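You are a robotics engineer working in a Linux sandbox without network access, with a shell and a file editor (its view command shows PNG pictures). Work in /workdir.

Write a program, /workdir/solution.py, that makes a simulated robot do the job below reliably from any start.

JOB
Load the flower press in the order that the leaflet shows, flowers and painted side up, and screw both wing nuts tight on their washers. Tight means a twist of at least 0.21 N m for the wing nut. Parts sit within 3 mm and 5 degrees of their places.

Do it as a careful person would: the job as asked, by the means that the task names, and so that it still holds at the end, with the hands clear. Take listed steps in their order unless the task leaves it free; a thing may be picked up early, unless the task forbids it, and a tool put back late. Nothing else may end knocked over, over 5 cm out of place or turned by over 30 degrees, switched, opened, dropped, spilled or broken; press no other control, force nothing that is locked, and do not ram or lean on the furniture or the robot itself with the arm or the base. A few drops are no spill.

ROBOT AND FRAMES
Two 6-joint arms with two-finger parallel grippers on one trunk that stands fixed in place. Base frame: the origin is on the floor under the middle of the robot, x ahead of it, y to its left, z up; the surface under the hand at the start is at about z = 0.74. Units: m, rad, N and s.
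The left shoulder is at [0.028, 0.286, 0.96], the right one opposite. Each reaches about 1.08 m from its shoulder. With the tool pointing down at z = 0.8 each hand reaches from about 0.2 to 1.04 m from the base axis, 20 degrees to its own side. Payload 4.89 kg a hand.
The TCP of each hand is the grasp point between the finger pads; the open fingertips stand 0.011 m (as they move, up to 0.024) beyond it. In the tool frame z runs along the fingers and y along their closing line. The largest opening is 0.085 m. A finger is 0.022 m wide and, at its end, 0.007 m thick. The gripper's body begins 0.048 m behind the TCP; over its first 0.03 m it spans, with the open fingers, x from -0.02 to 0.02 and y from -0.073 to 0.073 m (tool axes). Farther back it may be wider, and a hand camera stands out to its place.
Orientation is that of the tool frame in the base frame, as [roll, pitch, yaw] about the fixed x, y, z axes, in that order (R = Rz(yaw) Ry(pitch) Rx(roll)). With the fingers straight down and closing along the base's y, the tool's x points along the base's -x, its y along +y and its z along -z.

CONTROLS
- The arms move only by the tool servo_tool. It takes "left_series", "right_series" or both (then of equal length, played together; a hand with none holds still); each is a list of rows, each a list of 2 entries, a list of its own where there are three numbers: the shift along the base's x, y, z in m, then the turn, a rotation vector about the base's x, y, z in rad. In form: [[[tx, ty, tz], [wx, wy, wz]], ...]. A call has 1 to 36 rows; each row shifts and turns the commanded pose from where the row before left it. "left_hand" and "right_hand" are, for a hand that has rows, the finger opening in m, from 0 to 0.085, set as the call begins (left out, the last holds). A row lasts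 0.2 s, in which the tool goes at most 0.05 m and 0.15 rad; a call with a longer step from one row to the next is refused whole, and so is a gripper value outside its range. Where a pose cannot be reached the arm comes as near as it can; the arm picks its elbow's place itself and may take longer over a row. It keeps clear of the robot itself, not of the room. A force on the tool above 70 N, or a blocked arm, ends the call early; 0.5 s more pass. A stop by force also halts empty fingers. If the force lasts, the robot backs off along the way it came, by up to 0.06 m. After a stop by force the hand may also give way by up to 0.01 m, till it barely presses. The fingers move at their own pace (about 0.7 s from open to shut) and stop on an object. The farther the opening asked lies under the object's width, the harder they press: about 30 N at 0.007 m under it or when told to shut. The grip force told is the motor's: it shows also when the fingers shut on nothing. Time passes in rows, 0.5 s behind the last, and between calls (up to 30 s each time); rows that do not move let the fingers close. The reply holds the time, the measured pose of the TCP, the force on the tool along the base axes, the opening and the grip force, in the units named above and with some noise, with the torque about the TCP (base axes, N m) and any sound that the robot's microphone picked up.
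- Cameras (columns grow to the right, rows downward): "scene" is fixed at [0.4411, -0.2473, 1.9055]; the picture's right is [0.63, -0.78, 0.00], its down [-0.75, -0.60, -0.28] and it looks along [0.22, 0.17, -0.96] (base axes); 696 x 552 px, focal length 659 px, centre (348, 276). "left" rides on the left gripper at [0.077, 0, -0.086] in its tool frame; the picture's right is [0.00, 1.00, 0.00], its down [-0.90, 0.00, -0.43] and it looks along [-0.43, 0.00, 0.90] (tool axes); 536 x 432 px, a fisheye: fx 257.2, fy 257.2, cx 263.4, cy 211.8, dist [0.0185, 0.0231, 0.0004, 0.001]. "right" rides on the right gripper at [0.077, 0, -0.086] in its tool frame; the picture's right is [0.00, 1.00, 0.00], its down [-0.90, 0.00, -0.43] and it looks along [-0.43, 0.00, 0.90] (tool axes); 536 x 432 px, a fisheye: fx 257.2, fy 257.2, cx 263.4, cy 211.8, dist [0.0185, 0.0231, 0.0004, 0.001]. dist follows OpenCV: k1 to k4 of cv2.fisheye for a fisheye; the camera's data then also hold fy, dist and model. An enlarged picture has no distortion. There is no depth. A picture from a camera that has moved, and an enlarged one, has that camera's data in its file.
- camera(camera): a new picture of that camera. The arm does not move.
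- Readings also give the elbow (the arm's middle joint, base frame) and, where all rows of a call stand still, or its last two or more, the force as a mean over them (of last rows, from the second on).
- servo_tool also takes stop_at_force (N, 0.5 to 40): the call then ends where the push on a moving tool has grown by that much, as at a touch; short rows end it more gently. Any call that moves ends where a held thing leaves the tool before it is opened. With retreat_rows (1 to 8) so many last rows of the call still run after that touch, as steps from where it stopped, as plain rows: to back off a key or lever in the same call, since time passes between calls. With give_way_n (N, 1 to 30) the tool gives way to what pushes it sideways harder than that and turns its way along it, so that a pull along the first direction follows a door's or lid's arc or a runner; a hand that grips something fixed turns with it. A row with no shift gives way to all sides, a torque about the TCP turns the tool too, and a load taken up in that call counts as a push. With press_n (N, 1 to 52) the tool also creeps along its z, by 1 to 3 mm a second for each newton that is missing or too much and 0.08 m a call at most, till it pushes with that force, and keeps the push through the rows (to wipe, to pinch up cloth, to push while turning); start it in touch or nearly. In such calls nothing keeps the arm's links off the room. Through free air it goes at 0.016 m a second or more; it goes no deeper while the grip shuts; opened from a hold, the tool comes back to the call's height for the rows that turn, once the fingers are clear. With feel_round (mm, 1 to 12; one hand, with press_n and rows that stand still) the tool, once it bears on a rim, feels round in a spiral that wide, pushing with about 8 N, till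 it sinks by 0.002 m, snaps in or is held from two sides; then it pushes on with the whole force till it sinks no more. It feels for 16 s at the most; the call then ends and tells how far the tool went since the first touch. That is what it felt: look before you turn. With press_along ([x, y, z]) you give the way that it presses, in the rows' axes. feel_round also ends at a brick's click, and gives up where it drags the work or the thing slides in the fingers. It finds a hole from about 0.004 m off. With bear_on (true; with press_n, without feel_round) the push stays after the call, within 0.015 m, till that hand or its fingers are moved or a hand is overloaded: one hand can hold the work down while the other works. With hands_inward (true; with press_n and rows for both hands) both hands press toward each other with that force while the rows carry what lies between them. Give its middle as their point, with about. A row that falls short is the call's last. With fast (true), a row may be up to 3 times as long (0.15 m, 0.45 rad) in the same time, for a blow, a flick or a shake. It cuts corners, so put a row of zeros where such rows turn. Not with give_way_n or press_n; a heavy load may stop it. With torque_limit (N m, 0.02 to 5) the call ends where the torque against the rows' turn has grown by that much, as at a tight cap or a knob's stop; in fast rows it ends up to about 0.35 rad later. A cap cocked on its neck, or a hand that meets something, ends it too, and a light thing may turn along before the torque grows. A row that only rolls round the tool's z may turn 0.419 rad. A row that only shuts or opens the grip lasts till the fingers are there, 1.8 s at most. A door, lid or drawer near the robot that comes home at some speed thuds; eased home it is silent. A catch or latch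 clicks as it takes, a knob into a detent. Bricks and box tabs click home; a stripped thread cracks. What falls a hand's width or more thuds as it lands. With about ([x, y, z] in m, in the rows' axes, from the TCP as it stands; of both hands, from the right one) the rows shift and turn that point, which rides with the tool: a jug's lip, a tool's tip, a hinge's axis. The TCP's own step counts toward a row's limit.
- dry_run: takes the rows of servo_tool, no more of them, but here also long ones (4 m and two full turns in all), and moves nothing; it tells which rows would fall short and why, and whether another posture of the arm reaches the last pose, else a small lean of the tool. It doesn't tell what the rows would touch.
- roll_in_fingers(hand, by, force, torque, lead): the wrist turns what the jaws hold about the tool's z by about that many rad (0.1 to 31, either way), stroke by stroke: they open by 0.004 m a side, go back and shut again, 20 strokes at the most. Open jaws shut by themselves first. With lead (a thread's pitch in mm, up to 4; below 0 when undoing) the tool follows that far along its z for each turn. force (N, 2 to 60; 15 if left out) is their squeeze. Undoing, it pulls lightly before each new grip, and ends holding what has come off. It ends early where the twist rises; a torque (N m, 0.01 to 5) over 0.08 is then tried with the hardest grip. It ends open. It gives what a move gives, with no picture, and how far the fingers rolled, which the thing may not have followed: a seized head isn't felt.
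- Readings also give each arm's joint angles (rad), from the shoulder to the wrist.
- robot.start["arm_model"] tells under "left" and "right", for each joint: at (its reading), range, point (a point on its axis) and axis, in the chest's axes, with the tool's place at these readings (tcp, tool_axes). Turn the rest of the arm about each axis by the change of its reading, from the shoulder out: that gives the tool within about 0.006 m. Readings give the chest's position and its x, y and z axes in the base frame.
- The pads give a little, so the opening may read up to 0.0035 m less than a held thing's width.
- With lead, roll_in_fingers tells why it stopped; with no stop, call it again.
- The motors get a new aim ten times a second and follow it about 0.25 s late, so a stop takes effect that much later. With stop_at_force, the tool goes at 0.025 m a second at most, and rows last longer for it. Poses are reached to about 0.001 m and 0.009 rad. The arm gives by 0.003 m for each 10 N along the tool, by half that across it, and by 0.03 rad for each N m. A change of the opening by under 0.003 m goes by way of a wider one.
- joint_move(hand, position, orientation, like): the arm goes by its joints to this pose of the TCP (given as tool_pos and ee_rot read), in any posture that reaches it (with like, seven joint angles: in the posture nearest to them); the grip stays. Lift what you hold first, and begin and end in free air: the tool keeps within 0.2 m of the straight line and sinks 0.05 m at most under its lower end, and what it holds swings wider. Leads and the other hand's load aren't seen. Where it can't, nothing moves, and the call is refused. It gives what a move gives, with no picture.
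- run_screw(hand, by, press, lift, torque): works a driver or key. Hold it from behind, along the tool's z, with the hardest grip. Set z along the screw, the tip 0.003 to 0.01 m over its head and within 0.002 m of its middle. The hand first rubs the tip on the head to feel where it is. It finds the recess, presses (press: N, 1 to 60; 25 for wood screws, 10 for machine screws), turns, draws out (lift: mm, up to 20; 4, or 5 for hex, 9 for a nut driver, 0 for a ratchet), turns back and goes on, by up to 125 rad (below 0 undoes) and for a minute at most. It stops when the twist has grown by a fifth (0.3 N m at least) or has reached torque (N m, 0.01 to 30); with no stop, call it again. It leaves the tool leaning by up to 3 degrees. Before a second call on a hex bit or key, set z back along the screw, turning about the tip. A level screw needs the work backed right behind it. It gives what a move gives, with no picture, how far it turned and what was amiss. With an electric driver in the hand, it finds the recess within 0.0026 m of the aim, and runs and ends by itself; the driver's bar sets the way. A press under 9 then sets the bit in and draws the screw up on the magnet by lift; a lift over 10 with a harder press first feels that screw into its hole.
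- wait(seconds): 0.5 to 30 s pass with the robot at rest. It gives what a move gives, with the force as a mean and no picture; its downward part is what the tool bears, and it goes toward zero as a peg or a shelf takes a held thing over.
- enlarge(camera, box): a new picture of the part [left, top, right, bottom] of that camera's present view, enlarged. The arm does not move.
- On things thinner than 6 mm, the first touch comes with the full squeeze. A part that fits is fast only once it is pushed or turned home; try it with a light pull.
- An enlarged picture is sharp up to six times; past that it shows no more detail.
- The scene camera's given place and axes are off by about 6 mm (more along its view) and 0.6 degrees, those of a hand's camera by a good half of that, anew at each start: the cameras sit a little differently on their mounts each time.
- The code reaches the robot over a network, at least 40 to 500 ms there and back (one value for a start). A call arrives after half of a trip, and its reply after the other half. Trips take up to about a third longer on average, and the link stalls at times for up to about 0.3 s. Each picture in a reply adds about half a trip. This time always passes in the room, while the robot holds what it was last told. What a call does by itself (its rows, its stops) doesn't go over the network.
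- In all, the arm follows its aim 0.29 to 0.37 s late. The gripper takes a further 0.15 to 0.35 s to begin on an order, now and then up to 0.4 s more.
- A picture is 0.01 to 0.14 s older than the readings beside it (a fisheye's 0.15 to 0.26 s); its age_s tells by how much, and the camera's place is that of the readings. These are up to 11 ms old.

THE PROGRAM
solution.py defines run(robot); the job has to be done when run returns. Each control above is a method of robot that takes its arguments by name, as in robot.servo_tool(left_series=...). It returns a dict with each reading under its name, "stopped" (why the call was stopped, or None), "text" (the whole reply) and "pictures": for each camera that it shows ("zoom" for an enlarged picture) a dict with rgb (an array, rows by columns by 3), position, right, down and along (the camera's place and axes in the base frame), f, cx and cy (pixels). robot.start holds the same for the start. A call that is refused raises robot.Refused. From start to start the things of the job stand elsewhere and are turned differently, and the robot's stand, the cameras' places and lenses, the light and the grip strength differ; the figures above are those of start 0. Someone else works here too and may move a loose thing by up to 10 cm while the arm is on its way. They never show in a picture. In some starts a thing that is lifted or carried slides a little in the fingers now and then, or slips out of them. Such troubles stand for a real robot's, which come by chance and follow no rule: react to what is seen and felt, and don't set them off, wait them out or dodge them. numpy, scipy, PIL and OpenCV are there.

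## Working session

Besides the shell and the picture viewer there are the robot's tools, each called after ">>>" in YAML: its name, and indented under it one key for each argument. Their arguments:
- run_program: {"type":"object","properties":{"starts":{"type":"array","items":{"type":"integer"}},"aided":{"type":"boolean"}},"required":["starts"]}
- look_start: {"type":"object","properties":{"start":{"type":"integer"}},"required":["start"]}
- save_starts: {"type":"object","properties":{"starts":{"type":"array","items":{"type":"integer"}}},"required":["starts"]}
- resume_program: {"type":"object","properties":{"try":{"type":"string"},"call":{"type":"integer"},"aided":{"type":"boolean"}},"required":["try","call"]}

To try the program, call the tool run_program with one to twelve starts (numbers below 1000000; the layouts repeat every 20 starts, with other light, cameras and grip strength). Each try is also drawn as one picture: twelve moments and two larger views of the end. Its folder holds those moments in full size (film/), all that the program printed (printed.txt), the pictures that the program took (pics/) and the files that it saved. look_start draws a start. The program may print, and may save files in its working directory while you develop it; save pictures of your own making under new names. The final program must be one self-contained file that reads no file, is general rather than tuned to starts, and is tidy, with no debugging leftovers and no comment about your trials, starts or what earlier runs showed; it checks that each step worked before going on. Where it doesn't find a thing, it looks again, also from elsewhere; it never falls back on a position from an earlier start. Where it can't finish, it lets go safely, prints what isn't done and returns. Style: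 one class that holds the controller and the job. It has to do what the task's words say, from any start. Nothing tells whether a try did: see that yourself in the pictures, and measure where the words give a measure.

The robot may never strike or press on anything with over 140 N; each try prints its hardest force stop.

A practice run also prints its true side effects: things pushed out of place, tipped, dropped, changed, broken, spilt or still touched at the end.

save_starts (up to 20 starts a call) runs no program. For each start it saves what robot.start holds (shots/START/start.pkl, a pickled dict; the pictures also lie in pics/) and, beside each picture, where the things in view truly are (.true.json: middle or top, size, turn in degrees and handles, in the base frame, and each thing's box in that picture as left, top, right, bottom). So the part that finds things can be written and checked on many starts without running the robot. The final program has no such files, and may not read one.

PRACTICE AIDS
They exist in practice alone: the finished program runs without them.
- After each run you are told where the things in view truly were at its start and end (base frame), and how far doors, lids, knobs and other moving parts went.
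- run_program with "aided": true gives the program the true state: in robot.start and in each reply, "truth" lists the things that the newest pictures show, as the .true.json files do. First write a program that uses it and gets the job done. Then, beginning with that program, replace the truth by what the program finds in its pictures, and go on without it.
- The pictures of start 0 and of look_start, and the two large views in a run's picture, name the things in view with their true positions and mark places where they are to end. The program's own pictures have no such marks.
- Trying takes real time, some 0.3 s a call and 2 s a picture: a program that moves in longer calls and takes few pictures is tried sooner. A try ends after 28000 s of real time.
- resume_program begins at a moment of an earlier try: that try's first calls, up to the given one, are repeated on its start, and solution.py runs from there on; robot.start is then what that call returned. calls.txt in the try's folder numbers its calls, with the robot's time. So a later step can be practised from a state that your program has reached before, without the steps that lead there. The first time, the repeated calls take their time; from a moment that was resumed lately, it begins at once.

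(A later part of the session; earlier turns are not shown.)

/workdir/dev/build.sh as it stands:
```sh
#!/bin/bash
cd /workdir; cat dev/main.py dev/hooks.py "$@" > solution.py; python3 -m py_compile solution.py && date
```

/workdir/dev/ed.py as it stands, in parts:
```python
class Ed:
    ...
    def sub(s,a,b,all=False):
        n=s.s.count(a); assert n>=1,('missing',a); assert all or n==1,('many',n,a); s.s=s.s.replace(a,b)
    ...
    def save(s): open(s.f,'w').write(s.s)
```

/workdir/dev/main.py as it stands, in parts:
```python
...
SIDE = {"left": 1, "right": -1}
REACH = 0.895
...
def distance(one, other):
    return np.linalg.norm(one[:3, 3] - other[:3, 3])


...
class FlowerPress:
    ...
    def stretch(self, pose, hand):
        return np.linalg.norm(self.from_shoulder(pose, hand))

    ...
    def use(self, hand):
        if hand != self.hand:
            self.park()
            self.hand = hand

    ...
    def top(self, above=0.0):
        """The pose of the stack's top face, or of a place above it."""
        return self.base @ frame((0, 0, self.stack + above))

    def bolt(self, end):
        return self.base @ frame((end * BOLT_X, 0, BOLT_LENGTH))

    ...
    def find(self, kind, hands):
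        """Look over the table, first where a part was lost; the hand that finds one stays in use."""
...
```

```bash
cd /workdir; cat dev/ed.py dev/off.py dev/show.py; cat dev/x4.py
```

```text
class Ed:
    def __init__(s,f='/workdir/dev/main.py'): s.f=f; s.s=open(f).read()
    def sub(s,a,b,all=False):
        n=s.s.count(a); assert n>=1,('missing',a); assert all or n==1,('many',n,a); s.s=s.s.replace(a,b)
    def between(s,a,b,new):
        i=s.s.index(a); j=s.s.index(b,i+1); s.s=s.s[:i]+new+s.s[j:]
    def method(s,name,new):
        import re
        m=re.search(r'^    def '+name+r'\(.*?(?=^    def |^    # ---|^\S)',s.s,re.S|re.M); assert m,name
        tail='\n\n' if s.s[m.end()]!=' ' else '\n'
        s.s=s.s[:m.start()]+(new.strip('\n')+'\n'+tail if new else '')+s.s[m.end():]
    def func(s,name,new):
        import re
        m=re.search(r'^def '+name+r'\(.*?(?=^def |^# ---|^class )',s.s,re.S|re.M); assert m,name
        s.s=s.s[:m.start()]+(new.strip('\n')+'\n\n\n' if new else '')+s.s[m.end():]
    def save(s): open(s.f,'w').write(s.s)
import sys,pickle,json,glob; sys.path.insert(0,'/workdir/dev')
from main import *
from PIL import Image
np.set_printoptions(suppress=True,linewidth=200,precision=4,legacy='1.25')
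class Fake:
    def __init__(s,st): s.start=st
_st={}
def start_job(i):
    st=pickle.load(open(f'/workdir/shots/{i}/start.pkl','rb')); j=FlowerPress(Fake(st)); j.note=lambda *w:print('   ',*w)
    return j,st
def lv(f):
    if not f.endswith('.pkl'): r,n=f.split(':'); f=f'/workdir/runs/{r}/v{int(n):03d}.pkl'
    d=pickle.load(open(f,'rb')); d['rgb']=cv2.imdecode(d['png'],1); d['image']=(d['rgb']*d['balance']).astype(np.float32); d['smooth']=cv2.GaussianBlur(d['image'],(0,0),0.7); d.setdefault('covers',[]); return d
def grid(ims,cols,out='/workdir/pics/m.png',w=None):
    ims=[np.clip(i,0,255).astype(np.uint8) for i in ims]; ims=[i if i.ndim==3 else np.dstack([i]*3) for i in ims]
    if w: ims=[cv2.resize(i,(w,i.shape[0]*w//i.shape[1]),interpolation=cv2.INTER_AREA if w<i.shape[1] else cv2.INTER_CUBIC) for i in ims]
    H=max(i.shape[0] for i in ims);W=max(i.shape[1] for i in ims); o=np.zeros((H*((len(ims)+cols-1)//cols),W*cols,3),np.uint8)
    for k,i in enumerate(ims): o[k//cols*H:k//cols*H+i.shape[0],k%cols*W:k%cols*W+i.shape[1]]=i
    Image.fromarray(o).save(out)
def dots(im,uv,c=(255,0,0),r=0.8):
    for p in np.atleast_2d(uv):
        if np.abs(p).max()<5000: cv2.circle(im,tuple((p*16).astype(int).tolist()),int(r*16),c,-1,cv2.LINE_AA,4)
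def label(im,t): cv2.putText(im,str(t),(5,22),0,0.7,(255,255,0),2); return im
def overlay(v,outline,pose,falling=None,r=0.9):
    im=np.clip(v['image'],0,255).astype(np.uint8); e=find_edges(v,outline,pose,2,falling)
    if e is None: return im
    px=project(v,apply(pose,e.points)); ok=e.found&(np.abs(np.sum((px-e.pixels)*e.across,1))<(0.7 if v['dist'] is not None else 1.2))
    dots(im,px[ok],(0,255,0),r); dots(im,px[~ok],(255,0,0),r); return im
from off import *
run=sys.argv[1]; w=int(sys.argv[2]); cols=int(sys.argv[3])
grid([label(lv(f'/workdir/runs/{run}/v{int(n):03d}.pkl')['rgb'].copy(),n) for n in sys.argv[4:]],cols,w=w)

def _skip(s, nut):
    s.note('skip screwing', nut[:3,3], yaw_of(nut))
Dev.screw_down = _skip
Dev.fit_nut = lambda s, end: s.screw_down(s.start_nut(end))
```

```bash
cd /workdir/dev; cat > e1.py <<'EOF'
from ed import Ed
e=Ed()
e.sub("distance(board, self.top()) < 0.0025","distance(board, self.top()) < 0.003")
e.sub("""        self.use(min(SIDE, key=lambda hand: self.stretch(self.bolt(end), hand) - 0.2 * (hand == self.hand) * (self.stretch(self.bolt(end), hand) < REACH)))
""","""        if self.stretch(self.bolt(end), self.hand) > REACH - 0.03:
            self.use(self.nearer_hands(end)[0])
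""")
e.sub("""        thing = self.find(kind, sorted(SIDE, key=lambda hand: self.stretch(self.bolt(end), hand)))
""","""        thing = self.find(kind, self.nearer_hands(end))
""")
e.sub("""    def fetch_small(self, kind, end):""","""    def nearer_hands(self, end):
        return sorted(SIDE, key=lambda hand: self.stretch(self.bolt(end), hand))

    def fetch_small(self, kind, end):""")
e.sub("steps[index:index + 1]","steps[index:]")
e.save()
EOF
python3 e1.py; ./build.sh
```

```text
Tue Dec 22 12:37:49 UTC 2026
```

>>> run_program:
  starts: [0,3,4,5,7,8,9,11,12,13,14,18]
  aided: true

```text
start 0: the program ran to its end; ended at 502 s after 309 calls; force stops 0; side effects: none; picture: runs/011_start0/film.png
truly, at the start (base frame, m): flower press base middle [0.777, -0.057, 0.77], turned 37.0 degrees; corrugated spacer middle [0.726, 0.104, 0.764], turned -3.0 degrees; flower blotter middle [0.73, 0.182, 0.763], turned -3.0 degrees; pink blotter middle [0.719, -0.217, 0.763], turned -2.0 degrees; corrugated spacer middle [0.716, -0.295, 0.764], turned -2.0 degrees; flower blotter middle [0.709, -0.451, 0.763], turned -2.0 degrees; pink blotter middle [0.739, 0.338, 0.763], turned -3.0 degrees; corrugated spacer middle [0.735, 0.26, 0.764], turned -3.0 degrees; press top board middle [0.713, -0.373, 0.767], turned -2.0 degrees; washer middle [0.609, 0.128, 0.762], turned -93.0 degrees; washer middle [0.6, -0.229, 0.762], turned -92.0 degrees; wing nut middle [0.741, 0.455, 0.749], turned -106.0 degrees; wing nut middle [0.768, -0.568, 0.749], turned -155.0 degrees; blotter tray middle [0.711, 0.222, 0.753], turned -93.0 degrees; spacer tray middle [0.692, -0.333, 0.753], turned -92.0 degrees; flower press leaflet middle [1.0, -0.016, 0.873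], turned -88.0 degrees
truly, at the end (base frame, m): flower press base middle [0.778, -0.056, 0.77], turned 36.0 degrees; corrugated spacer middle [0.778, -0.055, 0.767], turned 37.0 degrees; flower blotter middle [0.778, -0.057, 0.762], turned 36.0 degrees; pink blotter middle [0.778, -0.056, 0.771], turned 37.0 degrees; corrugated spacer middle [0.778, -0.056, 0.774], turned 37.0 degrees; flower blotter middle [0.777, -0.055, 0.77], turned 37.0 degrees; pink blotter middle [0.777, -0.056, 0.764], turned 36.0 degrees; corrugated spacer middle [0.778, -0.056, 0.759], turned 37.0 degrees; press top board middle [0.777, -0.057, 0.781], turned 36.0 degrees; washer middle [0.721, -0.097, 0.786], turned -97.0 degrees; washer middle [0.834, -0.014, 0.786], turned -95.0 degrees; wing nut middle [0.741, 0.455, 0.749], turned -106.0 degrees; wing nut middle [0.768, -0.568, 0.749], turned -155.0 degrees; spacer tray middle [0.692, -0.333, 0.753], turned -92.0 degrees; blotter tray middle [0.711, 0.222, 0.753], turned -93.0 degrees
Stopped: stopped in row 11 (right hand): the arm was blocked; the commanded pose is now the measured one. Not done: setting on wing nut 1, tightening wing nut 1, setting on wing nut 2, tightening wing nut 2

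start 3: the simulator could not run this start; take another

start 4: the program ran to its end; ended at 504 s after 309 calls; force stops 0; side effects: none; picture: runs/011_start4/film.png
truly, at the start (base frame, m): flower press base middle [0.658, 0.087, 0.77], turned 165.0 degrees; corrugated spacer middle [0.664, 0.235, 0.764], turned -7.0 degrees; flower blotter middle [0.674, 0.312, 0.763], turned -7.0 degrees; pink blotter middle [0.632, -0.092, 0.763], turned 17.0 degrees; corrugated spacer middle [0.655, -0.166, 0.764], turned 17.0 degrees; flower blotter middle [0.702, -0.315, 0.763], turned 17.0 degrees; pink blotter middle [0.693, 0.467, 0.763], turned -7.0 degrees; corrugated spacer middle [0.683, 0.39, 0.764], turned -7.0 degrees; press top board middle [0.679, -0.241, 0.767], turned 17.0 degrees; washer middle [0.549, 0.266, 0.762], turned -97.0 degrees; washer middle [0.524, -0.143, 0.762], turned -73.0 degrees; wing nut middle [0.542, 0.304, 0.757], turned 143.0 degrees; wing nut middle [0.566, -0.269, 0.757], turned -37.0 degrees; blotter tray middle [0.657, 0.354, 0.753], turned -97.0 degrees; spacer tray middle [0.646, -0.21, 0.753], turned -73.0 degrees
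truly, at the end (base frame, m): flower press base middle [0.658, 0.087, 0.77], turned 165.0 degrees; corrugated spacer middle [0.664, 0.233, 0.764], turned -7.0 degrees; flower blotter middle [0.657, 0.087, 0.762], turned -16.0 degrees; pink blotter middle [0.632, -0.092, 0.763], turned 17.0 degrees; corrugated spacer middle [0.655, -0.166, 0.764], turned 17.0 degrees; flower blotter middle [0.702, -0.315, 0.763], turned 17.0 degrees; pink blotter middle [0.679, 0.284, 0.758], turned -7.0 degrees; corrugated spacer middle [0.659, 0.087, 0.759], turned -16.0 degrees; press top board middle [0.679, -0.241, 0.767], turned 17.0 degrees; washer middle [0.549, 0.266, 0.762], turned -97.0 degrees; washer middle [0.524, -0.143, 0.762], turned -73.0 degrees; wing nut middle [0.542, 0.304, 0.757], turned 142.0 degrees; wing nut middle [0.566, -0.269, 0.757], turned -37.0 degrees; blotter tray middle [0.657, 0.354, 0.753], turned -97.0 degrees; spacer tray middle [0.646, -0.21, 0.753], turned -73.0 degrees
Stopped: the fingers cannot get round the pink blotter. Not done: layer 3 (pink blotter), layer 4 (spacer), layer 5 (flower blotter), layer 6 (pink blotter), layer 7 (spacer), layer 8 (top board), washer 1, washer 2, setting on wing nut 1, tightening wing nut 1, setting on wing nut 2, tightening wing nut 2

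start 5: the simulator could not run this start; take another

start 7: the simulator could not run this start; take another

start 8: the simulator could not run this start; take another

start 9: the simulator could not run this start; take another

start 11: the simulator could not run this start; take another

start 12: the program ran to its end; ended at 558 s after 377 calls; force stops 0; side effects: none; picture: runs/011_start12/film.png
truly, at the start (base frame, m): flower press base middle [0.749, 0.054, 0.77], turned 37.0 degrees; corrugated spacer middle [0.794, 0.249, 0.764], turned 7.0 degrees; flower blotter middle [0.784, 0.326, 0.763], turned 7.0 degrees; pink blotter middle [0.755, -0.151, 0.763], turned 13.0 degrees; corrugated spacer middle [0.772, -0.227, 0.764], turned 13.0 degrees; flower blotter middle [0.807, -0.379, 0.763], turned 13.0 degrees; pink blotter middle [0.765, 0.481, 0.763], turned 7.0 degrees; corrugated spacer middle [0.775, 0.404, 0.764], turned 7.0 degrees; press top board middle [0.79, -0.303, 0.767], turned 13.0 degrees; washer middle [0.675, 0.251, 0.762], turned -83.0 degrees; washer middle [0.644, -0.194, 0.762], turned -77.0 degrees; wing nut middle [0.581, 0.002, 0.749], turned -29.0 degrees; wing nut middle [0.612, 0.136, 0.749], turned 74.0 degrees; blotter tray middle [0.758, 0.362, 0.753], turned -83.0 degrees; spacer tray middle [0.76, -0.27, 0.753], turned -77.0 degrees
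truly, at the end (base frame, m): flower press base middle [0.749, 0.054, 0.77], turned 38.0 degrees; corrugated spacer middle [0.748, 0.054, 0.767], turned 37.0 degrees; flower blotter middle [0.749, 0.054, 0.762], turned 38.0 degrees; pink blotter middle [0.748, 0.053, 0.772], turned 38.0 degrees; corrugated spacer middle [0.749, 0.053, 0.775], turned 38.0 degrees; flower blotter middle [0.748, 0.054, 0.77], turned 37.0 degrees; pink blotter middle [0.748, 0.054, 0.764], turned 38.0 degrees; corrugated spacer middle [0.748, 0.054, 0.759], turned 38.0 degrees; press top board middle [0.783, -0.269, 0.761], turned 14.0 degrees; washer middle [0.675, 0.251, 0.762], turned -83.0 degrees; washer middle [0.643, -0.193, 0.762], turned -77.0 degrees; wing nut middle [0.581, 0.002, 0.749], turned -29.0 degrees; wing nut middle [0.612, 0.136, 0.749], turned 74.0 degrees; blotter tray middle [0.758, 0.362, 0.753], turned -83.0 degrees; spacer tray middle [0.759, -0.269, 0.753], turned -77.0 degrees
Stopped: the fingers cannot get round the top board. Not done: layer 8 (top board), washer 1, washer 2, setting on wing nut 1, tightening wing nut 1, setting on wing nut 2, tightening wing nut 2

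start 13: the simulator could not run this start; take another

start 14: the simulator could not run this start; take another

start 18: the simulator could not run this start; take another
```

```bash
cd /workdir/runs; ls -d 011*; for d in 011*; do echo "== $d: $(ls $d | wc -l) files"; tail -2 $d/log.txt 2>/dev/null | cut -c1-200; done; df -h /workdir | tail -1; free -m
```

```text
011_start0
011_start11
011_start12
011_start13
011_start14
011_start18
011_start3
011_start4
011_start5
011_start7
011_start8
011_start9
== 011_start0: 122 files
[306 497s v101] stopped: stopped in row 11 (right hand): the arm was blocked; the commanded pose is now the measure [0.8411, -0.5513, 0.8465]
[306 497s v101] SETBACK stopped in row 11 (right hand): the arm was blocked; the commanded pose is now the measured one
== 011_start11: 124 files
[428 633s v106] twist [0.13] [0.4463, -0.1856, 0.8111] 1.24 [-3.2, -2.2, 19.8]
[432 637s v106] twist [0.1, 0.09, 0.08, 0.07] [0.4463, -0.1856, 0.8111] 1.12 [-4.4, -1.2, 22.9]
== 011_start12: 91 files
[374 552s v73] take short 0.0266
[374 552s v73] SETBACK the fingers cannot get round the top board
== 011_start13: 131 files
[405 655s v113] twist [0.05, 0.02, 0.01, 0.04] [0.6371, -0.0267, 0.8115] -0.11 [-4.8, -3.8, 21.8]
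[406 658s v113] stroke [0.6369, -0.0269, 0.8114] -1.64 0.0122 [-9.0, -5.9, 22.8] [-0.08, 0.16, 0.08]
== 011_start14: 161 files
[468 782s v143] stopped: stopped in row 13 (right hand): the torque grew by the amount asked; the commanded pose is [0.7056, -0.1312, 0.8115]
[468 782s v143] stroke [0.7056, -0.1312, 0.8115] -0.58 0.012 [0.5, -0.5, 2.6] [0.06, 0.01, -0.04]
== 011_start18: 140 files
[449 726s v122] stopped: stopped in row 12 (right hand): the torque grew by the amount asked; the commanded pose is [0.5773, 0.0894, 0.8114]
[449 726s v122] stroke [0.5773, 0.0894, 0.8114] -0.45 0.0121 [-0.4, -0.4, 2.8] [0.03, 0.02, -0.09]
== 011_start3: 130 files
[415 788s v112] twist [0.09, 0.04, 0.07, 0.09] [0.7755, -0.0476, 0.8107] -1.43 [-3.7, -3.0, 20.3]
[419 794s v112] twist [0.11, 0.07, 0.04, 0.06] [0.7759, -0.0472, 0.8109] -1.55 [-5.7, -3.0, 22.3]
== 011_start4: 59 files
[306 497s v46] take short 0.025
[306 497s v46] SETBACK the fingers cannot get round the pink blotter
== 011_start5: 141 files
[430 872s v123] twist [0.06, 0.03, 0.03, 0.01] [0.6501, -0.0753, 0.8113] -0.78 [-5.5, -2.6, 21.3]
[431 875s v123] stroke [0.6499, -0.0753, 0.8113] -1.63 0.0119 [-4.7, -2.2, 22.0] [-0.04, 0.19, 0.11]
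== 011_start7: 135 files
[475 706s v117] stroke [0.7096, 0.08, 0.8111] -0.51 0.0118 [0.2, 0.7, 1.5] [0.05, 0.06, -0.08]
[479 711s v117] twist [0.08, 0.05, 0.04, 0.02] [0.7097, 0.0799, 0.8109] -0.61 [-5.2, 2.8, 23.7]
== 011_start8: 145 files
[464 683s v127] stroke [0.7876, -0.0387, 0.8113] -1.64 0.012 [-5.8, -3.4, 23.3] [-0.05, 0.16, 0.12]
[467 689s v127] hub [0.7868, -0.0388, 0.8119] 1.5 0.0119 19.0 [-0.1, -1.1, 2.5]
== 011_start9: 156 files
[483 855s v138] hub [0.6884, -0.0448, 0.8124] 1.5 0.0121 29.3 [0.7, -0.1, -0.1]
[484 859s v138] stroke [0.6885, -0.0434, 0.8112] -1.64 0.0121 [-6.5, 2.5, 21.9] [-0.03, 0.11, 0.08]
/dev/vda        252G  2.9G   79G   4% /
               total        used        free      shared  buff/cache   available
Mem:            3984         289        3769          13         100        3695
Swap:              0           0           0
```

```bash
cd /workdir/runs; grep -n -A200 "STEP setting on wing nut 1" 011_start0/log.txt | cut -c1-220 | head -50
```

```text
180:[254 398s v84] STEP setting on wing nut 1
181-[257 406s v85] wing nut [([0.767, -0.558], -0.26, 0.62), ([0.758, -0.568], 1.31, 0.55), ([0.811, -0.333], -1.57, 0.39)]
182-[258 410s v85] stopped: stopped in row 11 (right hand): the arm was blocked; the commanded pose is now the measure [0.8388, -0.5497, 0.8527]
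183-[258 410s v85] SETBACK stopped in row 11 (right hand): the arm was blocked; the commanded pose is now the measured one
184-[262 415s v86] base [ 0.7774 -0.0558  0.756 ] 0.6412 support 1.0 3
185-[262 415s v86] wing nut []
186-[264 418s v87] wing nut [([0.771, -0.559], -0.26, 0.63), ([0.758, -0.568], 1.31, 0.55), ([0.811, -0.393], -1.57, 0.39)]
187-[265 422s v87] stopped: stopped in row 11 (right hand): the arm was blocked; the commanded pose is now the measure [0.842, -0.5513, 0.8523]
188-[265 422s v87] SETBACK stopped in row 11 (right hand): the arm was blocked; the commanded pose is now the measured one
189-[269 428s v88] base [ 0.7777 -0.0564  0.756 ] 0.6419 support 1.0 3
190-[269 428s v88] wing nut []
191-[271 432s v89] wing nut [([0.767, -0.558], -0.26, 0.63), ([0.758, -0.568], 1.31, 0.56), ([0.808, -0.408], -1.57, 0.39)]
192-[273 436s v90] wing nut [([0.768, -0.568], 0.31, 0.48), ([0.765, -0.556], -1.05, 0.12)]
193-[274 436s v91] small wing nut [ 0.7676 -0.5674  0.7476] 0.435 support 0.96
194-[276 440s v92] base [ 0.7777 -0.0562  0.756 ] 0.6417 support 1.0 3
195-[277 440s v93] bolt [ 0.8338 -0.0143  0.8005] [-0.02 -0.01 -0.  ] support 1.0
196-[278 445s v93] stopped: stopped in row 14 (right hand): the arm was blocked (forearm on something outside); the co [0.8471, -0.5393, 0.8447]
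197-[278 445s v93] SETBACK stopped in row 14 (right hand): the arm was blocked (forearm on something outside); the commanded pose is now the measured one
198-[282 451s v94] base [ 0.7776 -0.0559  0.756 ] 0.6411 support 1.0 3
199-[282 451s v94] wing nut []
200-[284 454s v95] wing nut [([0.767, -0.558], -0.26, 0.63), ([0.758, -0.568], 1.31, 0.55), ([0.81, -0.395], -1.57, 0.4)]
201-[285 458s v95] stopped: stopped in row 11 (right hand): the arm was blocked; the commanded pose is now the measure [0.8391, -0.5508, 0.851]
202-[285 458s v95] SETBACK stopped in row 11 (right hand): the arm was blocked; the commanded pose is now the measured one
203-[289 464s v96] base [ 0.7776 -0.0566  0.756 ] 0.6418 support 1.0 3
204-[289 464s v96] wing nut []
205-[291 467s v97] wing nut [([0.767, -0.562], 0.26, 0.63), ([0.807, -0.431], -1.57, 0.4), ([0.81, -0.354], -1.57, 0.39)]
206-[292 471s v97] stopped: stopped in row 10 (right hand): the arm was blocked; the commanded pose is now the measure [0.8406, -0.5508, 0.85]
207-[292 471s v97] SETBACK stopped in row 10 (right hand): the arm was blocked; the commanded pose is now the measured one
208-[296 477s v98] base [ 0.7775 -0.056   0.756 ] 0.6413 support 1.0 3
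209-[296 477s v98] wing nut []
210-[298 480s v99] wing nut [([0.771, -0.559], -0.26, 0.63), ([0.758, -0.568], 1.31, 0.57), ([0.809, -0.396], -1.57, 0.41)]
211-[299 484s v99] stopped: stopped in row 11 (right hand): the arm was blocked; the commanded pose is now the measure [0.842, -0.5525, 0.8487]
212-[299 484s v99] SETBACK stopped in row 11 (right hand): the arm was blocked; the commanded pose is now the measured one
213-[303 490s v100] base [ 0.7775 -0.0561  0.756 ] 0.6422 support 1.0 3
214-[303 490s v100] wing nut []
215-[305 493s v101] wing nut [([0.767, -0.558], -0.26, 0.64), ([0.757, -0.568], 1.31, 0.53), ([0.81, -0.399], -1.57, 0.39)]
216-[306 497s v101] stopped: stopped in row 11 (right hand): the arm was blocked; the commanded pose is now the measure [0.8411, -0.5513, 0.8465]
217-[306 497s v101] SETBACK stopped in row 11 (right hand): the arm was blocked; the commanded pose is now the measured one
```

```bash
cd /workdir/runs; for d in 011*; do echo "$d first $(stat -c %y $d/ck_0.pkl | cut -c12-19) last $(stat -c %y $d/log.txt | cut -c12-19) $(ls $d | grep -v pkl | tr '\n' ' ')"; done; for d in 011*; do echo "== $d"; grep -h "SETBACK\|TEXT" $d/log.txt | cut -c1-150 | head -12; done
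```

```text
011_start0 first 12:40:34 last 12:49:39 calls.txt film film.png log.txt pics printed.txt solution.py 
011_start11 first 12:41:39 last 13:08:17 log.txt pics printed.txt solution.py 
011_start12 first 12:41:38 last 12:50:06 calls.txt film film.png log.txt pics printed.txt solution.py 
011_start13 first 12:40:44 last 13:08:35 log.txt pics printed.txt solution.py 
011_start14 first 12:40:45 last 13:08:27 log.txt pics printed.txt solution.py 
011_start18 first 12:39:50 last 13:08:15 log.txt pics printed.txt solution.py 
011_start3 first 12:39:38 last 13:07:42 log.txt pics printed.txt solution.py 
011_start4 first 12:39:45 last 12:47:10 calls.txt film film.png log.txt pics printed.txt solution.py 
011_start5 first 12:40:32 last 13:08:29 log.txt pics printed.txt solution.py 
011_start7 first 12:41:29 last 13:08:31 log.txt pics printed.txt solution.py 
011_start8 first 12:41:26 last 13:08:31 log.txt pics printed.txt solution.py 
011_start9 first 12:39:32 last 13:08:08 log.txt pics printed.txt solution.py 
== 011_start0
[258 410s v85] SETBACK stopped in row 11 (right hand): the arm was blocked; the commanded pose is now the measured one
[265 422s v87] SETBACK stopped in row 11 (right hand): the arm was blocked; the commanded pose is now the measured one
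[278 445s v93] SETBACK stopped in row 14 (right hand): the arm was blocked (forearm on something outside); the commanded pose is now the measured one
[285 458s v95] SETBACK stopped in row 11 (right hand): the arm was blocked; the commanded pose is now the measured one
[292 471s v97] SETBACK stopped in row 10 (right hand): the arm was blocked; the commanded pose is now the measured one
[299 484s v99] SETBACK stopped in row 11 (right hand): the arm was blocked; the commanded pose is now the measured one
[306 497s v101] SETBACK stopped in row 11 (right hand): the arm was blocked; the commanded pose is now the measured one
== 011_start11
== 011_start12
[173 253s v55] SETBACK the part has slipped out of the fingers
[205 300s v58] SETBACK the fingers cannot get round the top board
[240 351s v61] SETBACK the fingers cannot get round the top board
[276 403s v64] SETBACK the fingers cannot get round the top board
[307 451s v67] SETBACK the fingers cannot get round the top board
[342 503s v70] SETBACK the fingers cannot get round the top board
[374 552s v73] SETBACK the fingers cannot get round the top board
== 011_start13
== 011_start14
[313 496s v102] SETBACK the part is not in its place
== 011_start18
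[306 483s v107] SETBACK the wing nut does not go onto the bolt
== 011_start3
== 011_start4
[78 138s v28] SETBACK the part has slipped out of the fingers
[118 200s v31] SETBACK the fingers cannot get round the pink blotter
[157 262s v34] SETBACK the fingers cannot get round the pink blotter
[194 320s v37] SETBACK the fingers cannot get round the pink blotter
[231 379s v40] SETBACK the fingers cannot get round the pink blotter
[268 437s v43] SETBACK the fingers cannot get round the pink blotter
[306 497s v46] SETBACK the fingers cannot get round the pink blotter
== 011_start5
[165 338s v51] SETBACK the part is not in its place
== 011_start7
== 011_start8
[264 391s v86] SETBACK the washer does not go onto the bolt
== 011_start9
[347 609s v111] SETBACK the wing nut is no longer where it was seen
[368 643s v119] SETBACK the part has slipped out of the fingers
```

```bash
cd /workdir/runs; for s in 9 5 14; do echo "=== $s"; grep -A200 "STEP tightening wing nut 1" 011_start$s/log.txt | cut -c1-190 | head -42; done
```

```text
=== 9
[413 718s v136] STEP tightening wing nut 1
[415 721s v137] base [ 0.6217 -0.0571  0.756 ] 0.1552 support 1.0 3
[415 721s v137] wing nut [([0.688, -0.045], -0.42, 0.2)]
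[416 721s v138] small wing nut [ 0.6909 -0.0465  0.801 ] -0.441 support 0.95
[419 728s v138] settled 2 [-0.1 -0.  -0.4  1.2 -1.1  2.3]
[421 732s v138] hub [0.6908, -0.0478, 0.8159] -0.75 0.0124 28.5 [1.5, 1.1, 0.4]
[422 733s v138] stroke [0.6898, -0.0479, 0.8156] -1.63 0.0123 [-1.1, -0.1, 4.7] [-0.01, 0.06, 0.02]
[425 741s v138] hub [0.6892, -0.0472, 0.8144] 1.5 0.012 28.3 [0.6, 0.0, 0.1]
[426 744s v138] stroke [0.6891, -0.0467, 0.8139] -1.64 0.012 [-0.7, 3.5, 4.9] [-0.02, 0.03, 0.02]
[429 750s v138] hub [0.6891, -0.0458, 0.8143] 1.5 0.0121 29.9 [0.8, 0.2, -0.5]
[430 753s v138] stroke [0.6889, -0.0495, 0.8108] -1.64 0.0121 [-6.9, -13.5, 22.3] [-0.22, 0.18, 0.09]
[433 760s v138] hub [0.6886, -0.0458, 0.8121] 1.5 0.0121 29.9 [0.8, 0.3, -0.2]
[434 764s v138] stroke [0.6884, -0.0468, 0.8109] -1.64 0.0121 [-3.9, -4.1, 23.9] [-0.04, 0.17, 0.08]
[437 770s v138] hub [0.6882, -0.0454, 0.8118] 1.5 0.0122 30.4 [0.5, -0.5, 0.4]
[438 774s v138] stroke [0.6882, -0.0469, 0.8108] -1.64 0.0122 [-5.8, -6.1, 22.5] [-0.08, 0.22, 0.06]
[441 781s v138] hub [0.6884, -0.0444, 0.8112] 1.5 0.012 30.4 [0.2, -0.1, 0.3]
[442 785s v138] stroke [0.6881, -0.0474, 0.8107] -1.64 0.012 [-6.5, -10.5, 21.9] [-0.21, 0.13, 0.09]
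[445 792s v138] hub [0.6879, -0.0444, 0.8114] 1.5 0.0121 29.8 [1.6, -0.6, 3.0]
[446 796s v138] stroke [0.6878, -0.0454, 0.8106] -1.64 0.0121 [-2.5, -5.2, 22.2] [-0.04, 0.19, 0.07]
[449 803s v138] hub [0.6874, -0.0448, 0.8114] 1.5 0.012 30.2 [0.8, 0.4, 0.2]
[450 805s v138] stopped: stopped in row 4 (right hand): the torque grew by the amount asked; the commanded pose is  [0.6875, -0.0449, 0.8116]
[450 805s v138] stroke [0.6875, -0.0449, 0.8116] 0.57 0.012 [0.2, 0.2, 3.6] [-0.02, 0.04, -0.08]
[454 811s v138] twist [0.08, 0.03, 0.03, 0.02] [0.6876, -0.0448, 0.8115] 0.47 [-5.1, -2.6, 23.5]
[455 812s v138] stopped: stopped in row 3 (right hand): the torque grew by the amount asked; the commanded pose is  [0.6877, -0.0448, 0.8116]
[455 812s v138] stroke [0.6877, -0.0448, 0.8116] 0.19 0.012 [0.9, 0.4, 1.2] [-0.03, -0.02, -0.07]
[459 818s v138] twist [0.01, 0.06, 0.07, 0.02] [0.6877, -0.0447, 0.8113] 0.07 [-5.2, -3.5, 21.6]
[460 820s v138] stopped: stopped in row 3 (right hand): the torque grew by the amount asked; the commanded pose is  [0.6877, -0.0447, 0.8114]
[460 820s v138] stroke [0.6877, -0.0447, 0.8114] -0.15 0.012 [0.1, 0.1, 1.3] [0.01, 0.04, -0.09]
[464 825s v138] twist [0.06, 0.04, -0.01, 0.07] [0.6878, -0.0446, 0.8113] -0.26 [-5.2, -2.2, 23.1]
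[465 827s v138] stopped: stopped in row 3 (right hand): the torque grew by the amount asked; the commanded pose is  [0.6878, -0.0446, 0.8114]
[465 827s v138] stroke [0.6878, -0.0446, 0.8114] -0.6 0.012 [0.0, -0.6, 1.4] [-0.02, 0.05, -0.06]
[469 833s v138] twist [0.08, 0.04, 0.06, 0.03] [0.688, -0.0445, 0.8113] -0.72 [-6.0, -2.2, 22.5]
[470 834s v138] stopped: stopped in row 3 (right hand): the torque grew by the amount asked; the commanded pose is  [0.688, -0.0445, 0.8114]
[470 834s v138] stroke [0.688, -0.0445, 0.8114] -0.93 0.012 [-1.1, -0.6, 2.7] [0.02, 0.03, -0.07]
[474 840s v138] twist [0.07, 0.0, 0.05, 0.01] [0.6881, -0.0444, 0.8113] -1.05 [-5.7, -3.1, 22.7]
[475 841s v138] stopped: stopped in row 2 (right hand): the torque grew by the amount asked; the commanded pose is  [0.6881, -0.0443, 0.8113]
[475 841s v138] stroke [0.6881, -0.0443, 0.8113] -1.42 0.012 [-0.7, 0.4, 1.9] [0.03, 0.06, -0.05]
[479 847s v138] twist [0.08, 0.03, 0.04, 0.01] [0.6884, -0.0441, 0.8112] -1.54 [-5.0, -3.3, 24.1]
[480 848s v138] stroke [0.6884, -0.0441, 0.8112] -1.64 0.012 [-5.0, -2.9, 22.7] [-0.04, 0.25, 0.13]
[483 855s v138] hub [0.6884, -0.0448, 0.8124] 1.5 0.0121 29.3 [0.7, -0.1, -0.1]
[484 859s v138] stroke [0.6885, -0.0434, 0.8112] -1.64 0.0121 [-6.5, 2.5, 21.9] [-0.03, 0.11, 0.08]
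=== 5
[362 717s v121] STEP tightening wing nut 1
[364 720s v122] base [ 0.5763 -0.0839  0.756 ] 0.1118 support 1.0 3
[364 720s v122] wing nut [([0.646, -0.074], -1.15, 0.25)]
[365 720s v123] small wing nut [ 0.646  -0.0762  0.8003] -1.209 support 0.91
[367 730s v123] settled 1 [-0.  -0.7  0.7 -4.2  3.3  4.4]
[369 734s v123] hub [0.646, -0.0756, 0.8153] 1.63 0.0128 23.5 [-0.8, 0.2, 0.1]
[370 738s v123] stroke [0.6463, -0.0761, 0.8148] -1.64 0.0119 [-2.2, 0.2, 4.6] [0.0, 0.04, 0.07]
[373 745s v123] hub [0.6461, -0.0763, 0.8152] 1.5 0.0122 19.3 [0.3, -0.3, -0.4]
[374 749s v123] stroke [0.6463, -0.0761, 0.8106] -1.64 0.0122 [-7.0, -3.1, 22.4] [-0.03, 0.11, 0.12]
[377 757s v123] hub [0.6462, -0.0763, 0.812] 1.5 0.0121 18.9 [0.4, 0.0, -0.1]
[378 761s v123] stopped: stopped in row 8 (right hand): the torque grew by the amount asked; the commanded pose is  [0.6462, -0.0757, 0.811]
[378 761s v123] stroke [0.6462, -0.0757, 0.811] -1.2 0.0121 [0.1, 0.3, 2.1] [0.05, 0.04, -0.06]
[382 767s v123] twist [0.11, 0.08, 0.05, 0.05] [0.6464, -0.0756, 0.8109] -1.31 [-5.3, -2.7, 21.9]
[386 774s v123] twist [0.05, 0.05, 0.0, 0.02] [0.6467, -0.0755, 0.8108] -1.43 [-6.4, -2.6, 21.7]
[387 775s v123] stroke [0.6467, -0.0754, 0.8108] -1.64 0.0121 [-5.1, -3.5, 21.6] [-0.03, 0.17, 0.08]
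[390 782s v123] hub [0.6473, -0.0759, 0.8117] 1.5 0.0121 19.2 [-0.6, 0.0, -0.1]
[391 787s v123] stopped: stopped in row 8 (right hand): the torque grew by the amount asked; the commanded pose is  [0.6471, -0.0756, 0.811]
[391 787s v123] stroke [0.6471, -0.0756, 0.811] -1.34 0.0121 [-1.8, 0.2, 1.3] [0.04, 0.08, -0.09]
[395 793s v123] twist [0.05, 0.07, 0.0, 0.01] [0.6473, -0.0755, 0.8109] -1.45 [-5.2, -2.2, 22.1]
[396 795s v123] stroke [0.6474, -0.0755, 0.8108] -1.64 0.0121 [-5.1, -2.1, 22.7] [-0.05, 0.2, 0.07]
[399 802s v123] hub [0.6481, -0.0758, 0.8113] 1.5 0.0118 19.3 [1.2, 0.2, 0.9]
[400 807s v123] stopped: stopped in row 8 (right hand): the torque grew by the amount asked; the commanded pose is  [0.6479, -0.0752, 0.8108]
[400 807s v123] stroke [0.6479, -0.0752, 0.8108] -1.53 0.0118 [-0.6, 0.5, 1.6] [0.0, 0.06, -0.09]
[404 814s v123] twist [0.08, 0.06, 0.06, 0.03] [0.6481, -0.0751, 0.8107] -1.64 [-5.1, -2.2, 22.5]
[407 822s v123] hub [0.6483, -0.0754, 0.8118] 1.5 0.0119 19.6 [0.8, 0.0, -0.1]
[408 826s v123] stopped: stopped in row 8 (right hand): the torque grew by the amount asked; the commanded pose is  [0.6484, -0.0756, 0.8109]
[408 826s v123] stroke [0.6484, -0.0756, 0.8109] -1.28 0.0119 [-0.6, -0.1, 2.4] [0.02, 0.06, -0.06]
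[412 832s v123] twist [0.07, 0.03, 0.02, 0.04] [0.6486, -0.0755, 0.8108] -1.38 [-5.2, -3.0, 21.6]
[413 834s v123] stroke [0.6486, -0.0754, 0.8107] -1.64 0.0119 [-5.2, -3.0, 21.9] [-0.06, 0.22, 0.09]
[416 842s v123] hub [0.649, -0.0755, 0.8112] 1.5 0.0122 18.7 [1.5, 0.1, 0.9]
[417 846s v123] stopped: stopped in row 8 (right hand): the torque grew by the amount asked; the commanded pose is  [0.6485, -0.075, 0.8108]
[417 846s v123] stroke [0.6485, -0.075, 0.8108] -1.03 0.0122 [0.3, -0.7, 2.5] [0.01, 0.07, -0.09]
[421 852s v123] twist [0.07, 0.03, 0.04, 0.01] [0.6486, -0.0749, 0.8107] -1.13 [-5.3, -1.7, 21.9]
[422 854s v123] stroke [0.6488, -0.0748, 0.8106] -1.64 0.0122 [-5.1, -3.3, 23.8] [-0.07, 0.19, 0.12]
[425 862s v123] hub [0.6497, -0.075, 0.8119] 1.5 0.0119 19.1 [-0.8, -0.4, -0.2]
[426 866s v123] stopped: stopped in row 7 (right hand): the torque grew by the amount asked; the commanded pose is  [0.6499, -0.0755, 0.8114]
[426 866s v123] stroke [0.6499, -0.0755, 0.8114] -0.66 0.0119 [-0.6, 0.7, 2.7] [0.03, 0.07, -0.11]
[430 872s v123] twist [0.06, 0.03, 0.03, 0.01] [0.6501, -0.0753, 0.8113] -0.78 [-5.5, -2.6, 21.3]
[431 875s v123] stroke [0.6499, -0.0753, 0.8113] -1.63 0.0119 [-4.7, -2.2, 22.0] [-0.04, 0.19, 0.11]
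=== 14
[405 644s v141] STEP tightening wing nut 1
[407 646s v142] base [ 0.6364 -0.1177  0.756 ] -0.1779 support 1.0 3
[407 646s v142] wing nut [([0.705, -0.132], 0.73, 0.32)]
[408 646s v143] small wing nut [ 0.705  -0.1299  0.8009] 0.738 support 0.94
[410 652s v143] settled 1 [-0.1 -0.1 -0.2 -5.9 -0.6  1.5]
[412 656s v143] hub [0.7045, -0.1313, 0.8136] 0.44 0.0127 26.3 [-0.8, 0.8, -0.5]
[413 658s v143] stroke [0.7061, -0.1308, 0.8133] -1.64 0.0121 [4.1, 1.5, 3.0] [0.07, 0.08, 0.05]
[416 665s v143] hub [0.7058, -0.1314, 0.814] 1.5 0.0121 28.0 [1.8, 0.0, -0.4]
[417 668s v143] stroke [0.7053, -0.1321, 0.8135] -1.64 0.0121 [-0.3, -2.5, 2.0] [0.01, -0.02, 0.04]
[420 674s v143] hub [0.7051, -0.1317, 0.8138] 1.5 0.012 27.4 [0.4, -1.0, -0.3]
[421 677s v143] stroke [0.7051, -0.1307, 0.8111] -1.64 0.012 [-4.0, 1.1, 23.1] [-0.06, 0.16, 0.03]
[424 684s v143] hub [0.7052, -0.131, 0.8115] 1.5 0.0119 27.1 [0.5, 0.7, 2.2]
[425 687s v143] stroke [0.7052, -0.1311, 0.811] -1.64 0.0119 [-5.2, -1.9, 21.3] [-0.04, 0.2, 0.12]
[428 694s v143] hub [0.7053, -0.1319, 0.8116] 1.5 0.0119 28.0 [-0.8, 0.3, 0.8]
[429 698s v143] stroke [0.7054, -0.1303, 0.8107] -1.64 0.0119 [-6.3, 5.0, 23.8] [-0.05, 0.19, 0.04]
[432 704s v143] hub [0.705, -0.1323, 0.8118] 1.49 0.012 28.1 [1.0, -0.7, 0.8]
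[433 708s v143] stopped: stopped in row 8 (right hand): the torque grew by the amount asked; the commanded pose is  [0.7051, -0.1309, 0.8108]
[433 708s v143] stroke [0.7051, -0.1309, 0.8108] -1.07 0.012 [-0.5, 0.1, 0.7] [0.02, 0.05, -0.07]
[437 713s v143] twist [0.1, 0.03, 0.04, 0.01] [0.7053, -0.1308, 0.8107] -1.17 [-6.4, -2.6, 22.0]
[438 714s v143] stroke [0.7056, -0.1308, 0.8106] -1.64 0.012 [-6.0, -3.2, 22.5] [-0.04, 0.24, 0.12]
[441 721s v143] hub [0.7059, -0.1313, 0.8112] 1.5 0.0121 27.8 [0.7, -0.5, 2.4]
[442 725s v143] stroke [0.7061, -0.1313, 0.8106] -1.64 0.0121 [-2.4, -1.9, 22.2] [-0.06, 0.2, 0.13]
[445 731s v143] hub [0.7056, -0.1302, 0.8119] 1.5 0.012 28.4 [0.8, -0.6, 0.2]
[446 735s v143] stopped: stopped in row 8 (right hand): the torque grew by the amount asked; the commanded pose is  [0.7063, -0.1321, 0.8116]
[446 735s v143] stroke [0.7063, -0.1321, 0.8116] -0.88 0.012 [0.4, 0.3, 1.3] [-0.02, 0.07, -0.05]
[450 740s v143] twist [0.07, 0.04, 0.06, 0.05] [0.7063, -0.1321, 0.8116] -0.99 [-5.6, -2.1, 22.2]
[451 741s v143] stroke [0.7057, -0.1322, 0.8112] -1.64 0.012 [-8.4, -2.3, 21.9] [-0.02, 0.18, 0.1]
[454 747s v143] hub [0.7052, -0.1329, 0.8116] 1.5 0.012 27.3 [0.8, 0.0, 0.6]
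[455 751s v143] stroke [0.7053, -0.1302, 0.8115] -1.64 0.012 [-6.5, 3.1, 22.6] [0.0, 0.16, 0.06]
[458 758s v143] hub [0.7057, -0.132, 0.812] 1.5 0.0119 26.5 [-1.1, -0.5, 1.0]
[459 762s v143] stopped: stopped in row 10 (right hand): the torque grew by the amount asked; the commanded pose is [0.7052, -0.1312, 0.8114]
[459 762s v143] stroke [0.7052, -0.1312, 0.8114] -0.12 0.0119 [-0.3, 0.3, 2.5] [0.02, 0.0, -0.06]
[463 767s v143] twist [0.05, 0.04, 0.01, 0.04] [0.7054, -0.1311, 0.8113] -0.23 [-5.2, -2.1, 20.0]
[464 771s v143] stroke [0.706, -0.1306, 0.8114] -1.64 0.0119 [-5.9, 0.2, 22.7] [-0.07, 0.22, 0.1]
[467 777s v143] hub [0.7057, -0.1314, 0.8117] 1.5 0.012 26.8 [1.1, -1.1, 0.1]
[468 782s v143] stopped: stopped in row 13 (right hand): the torque grew by the amount asked; the commanded pose is [0.7056, -0.1312, 0.8115]
[468 782s v143] stroke [0.7056, -0.1312, 0.8115] -0.58 0.012 [0.5, -0.5, 2.6] [0.06, 0.01, -0.04]
```

```bash
cd /workdir/runs; for d in *; do echo "$d $(find $d -type f -printf '%TT\n' | cut -c1-8 | sort | sed -n '1p;$p' | tr '\n' ' ') $(tail -1 $d/calls.txt 2>/dev/null | cut -c1-60)"; done; cat 011_start9/printed.txt; ls -la --time-style=full-iso 011_start9 | tail -5;  ls -ld --time-style=full-iso 011*
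```

```text
002_start0 00:00:00 05:36:52  26 20.6 s enlarge
003_start0 00:00:00 05:41:49  102 120.3 s enlarge
004_start0 00:00:00 05:44:24  69 76.0 s servo_tool
004_start1 00:00:00 05:44:46  69 100.0 s servo_tool
004_start2 00:00:00 05:44:20  69 65.3 s servo_tool
005_start0 00:00:00 05:53:01  20 28.7 s servo_tool
005_start1 00:00:00 05:59:59  198 356.5 s servo_tool
005_start11 00:00:00 05:59:42  197 259.4 s servo_tool
005_start18 00:00:00 05:59:41  196 298.0 s servo_tool
006_start1 00:00:00 06:11:15  259 448.2 s servo_tool
007_start1 00:00:00 06:25:14  286 484.2 s camera
008_start1 00:00:00 06:56:53  364 682.2 s camera
009_start0 00:00:00 07:14:03  84 128.6 s servo_tool
009_start11 00:00:00 07:12:49  62 84.9 s servo_tool
009_start13 00:00:00 07:16:59  166 259.6 s servo_tool
009_start18 00:00:00 07:17:30  178 301.3 s servo_tool
009_start4 00:00:00 07:20:16  244 394.7 s servo_tool
009_start8 00:00:00 07:12:54  50 74.1 s servo_tool
010_start0 00:00:00 08:13:46  512 822.1 s servo_tool
010_start11 00:00:00 08:12:26  476 710.1 s servo_tool
010_start12 00:00:00 08:07:39  351 482.5 s servo_tool
010_start13 00:00:00 08:05:55  251 395.2 s servo_tool
010_start18 00:00:00 08:03:30  172 344.6 s servo_tool
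010_start4 00:00:00 08:13:05  448 737.8 s servo_tool
010_start6 00:00:00 08:08:24  320 498.4 s servo_tool
010_start8 00:00:00 08:14:02  551 898.3 s servo_tool
011_start0 00:00:00 12:49:42  309 502.4 s servo_tool
011_start11 00:00:00 13:08:39  
011_start12 00:00:00 12:50:09  377 557.7 s servo_tool
011_start13 00:00:00 13:08:35  
011_start14 00:00:00 13:08:40  
011_start18 00:00:00 13:08:37  
011_start3 00:00:00 13:08:37  
011_start4 00:00:00 12:47:13  309 503.4 s servo_tool
011_start5 00:00:00 13:08:39  
011_start7 00:00:00 13:08:31  
011_start8 00:00:00 13:08:31  
011_start9 00:00:00 13:08:18  
-rw-r--r--  1 agent agent 323508 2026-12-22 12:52:41.617776423 +0000 v134.pkl
-rw-r--r--  1 agent agent 327355 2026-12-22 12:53:03.571383725 +0000 v135.pkl
-rw-r--r--  1 agent agent 336534 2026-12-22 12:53:04.827387887 +0000 v136.pkl
-rw-r--r--  1 agent agent 324572 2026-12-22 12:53:07.153659557 +0000 v137.pkl
-rw-r--r--  1 agent agent 331357 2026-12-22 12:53:08.264455982 +0000 v138.pkl
drwxr-xr-x 4 agent agent 4096 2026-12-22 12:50:04.131380265 +0000 011_start0
drwxr-xr-x 4 agent agent 4096 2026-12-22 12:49:57.715379995 +0000 011_start11
drwxr-xr-x 4 agent agent 4096 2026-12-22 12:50:46.327382045 +0000 011_start12
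drwxr-xr-x 4 agent agent 4096 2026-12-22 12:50:19.251380903 +0000 011_start13
drwxr-xr-x 4 agent agent 4096 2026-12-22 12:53:46.587389648 +0000 011_start14
drwxr-xr-x 4 agent agent 4096 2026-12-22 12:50:21.079380980 +0000 011_start18
drwxr-xr-x 4 agent agent 4096 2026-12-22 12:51:55.107384946 +0000 011_start3
drwxr-xr-x 4 agent agent 4096 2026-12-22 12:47:38.599374127 +0000 011_start4
drwxr-xr-x 4 agent agent 4096 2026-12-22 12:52:49.887387257 +0000 011_start5
drwxr-xr-x 4 agent agent 4096 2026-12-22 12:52:13.119385706 +0000 011_start7
drwxr-xr-x 4 agent agent 4096 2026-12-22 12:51:37.563384206 +0000 011_start8
drwxr-xr-x 4 agent agent 4096 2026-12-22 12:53:08.259388032 +0000 011_start9
```

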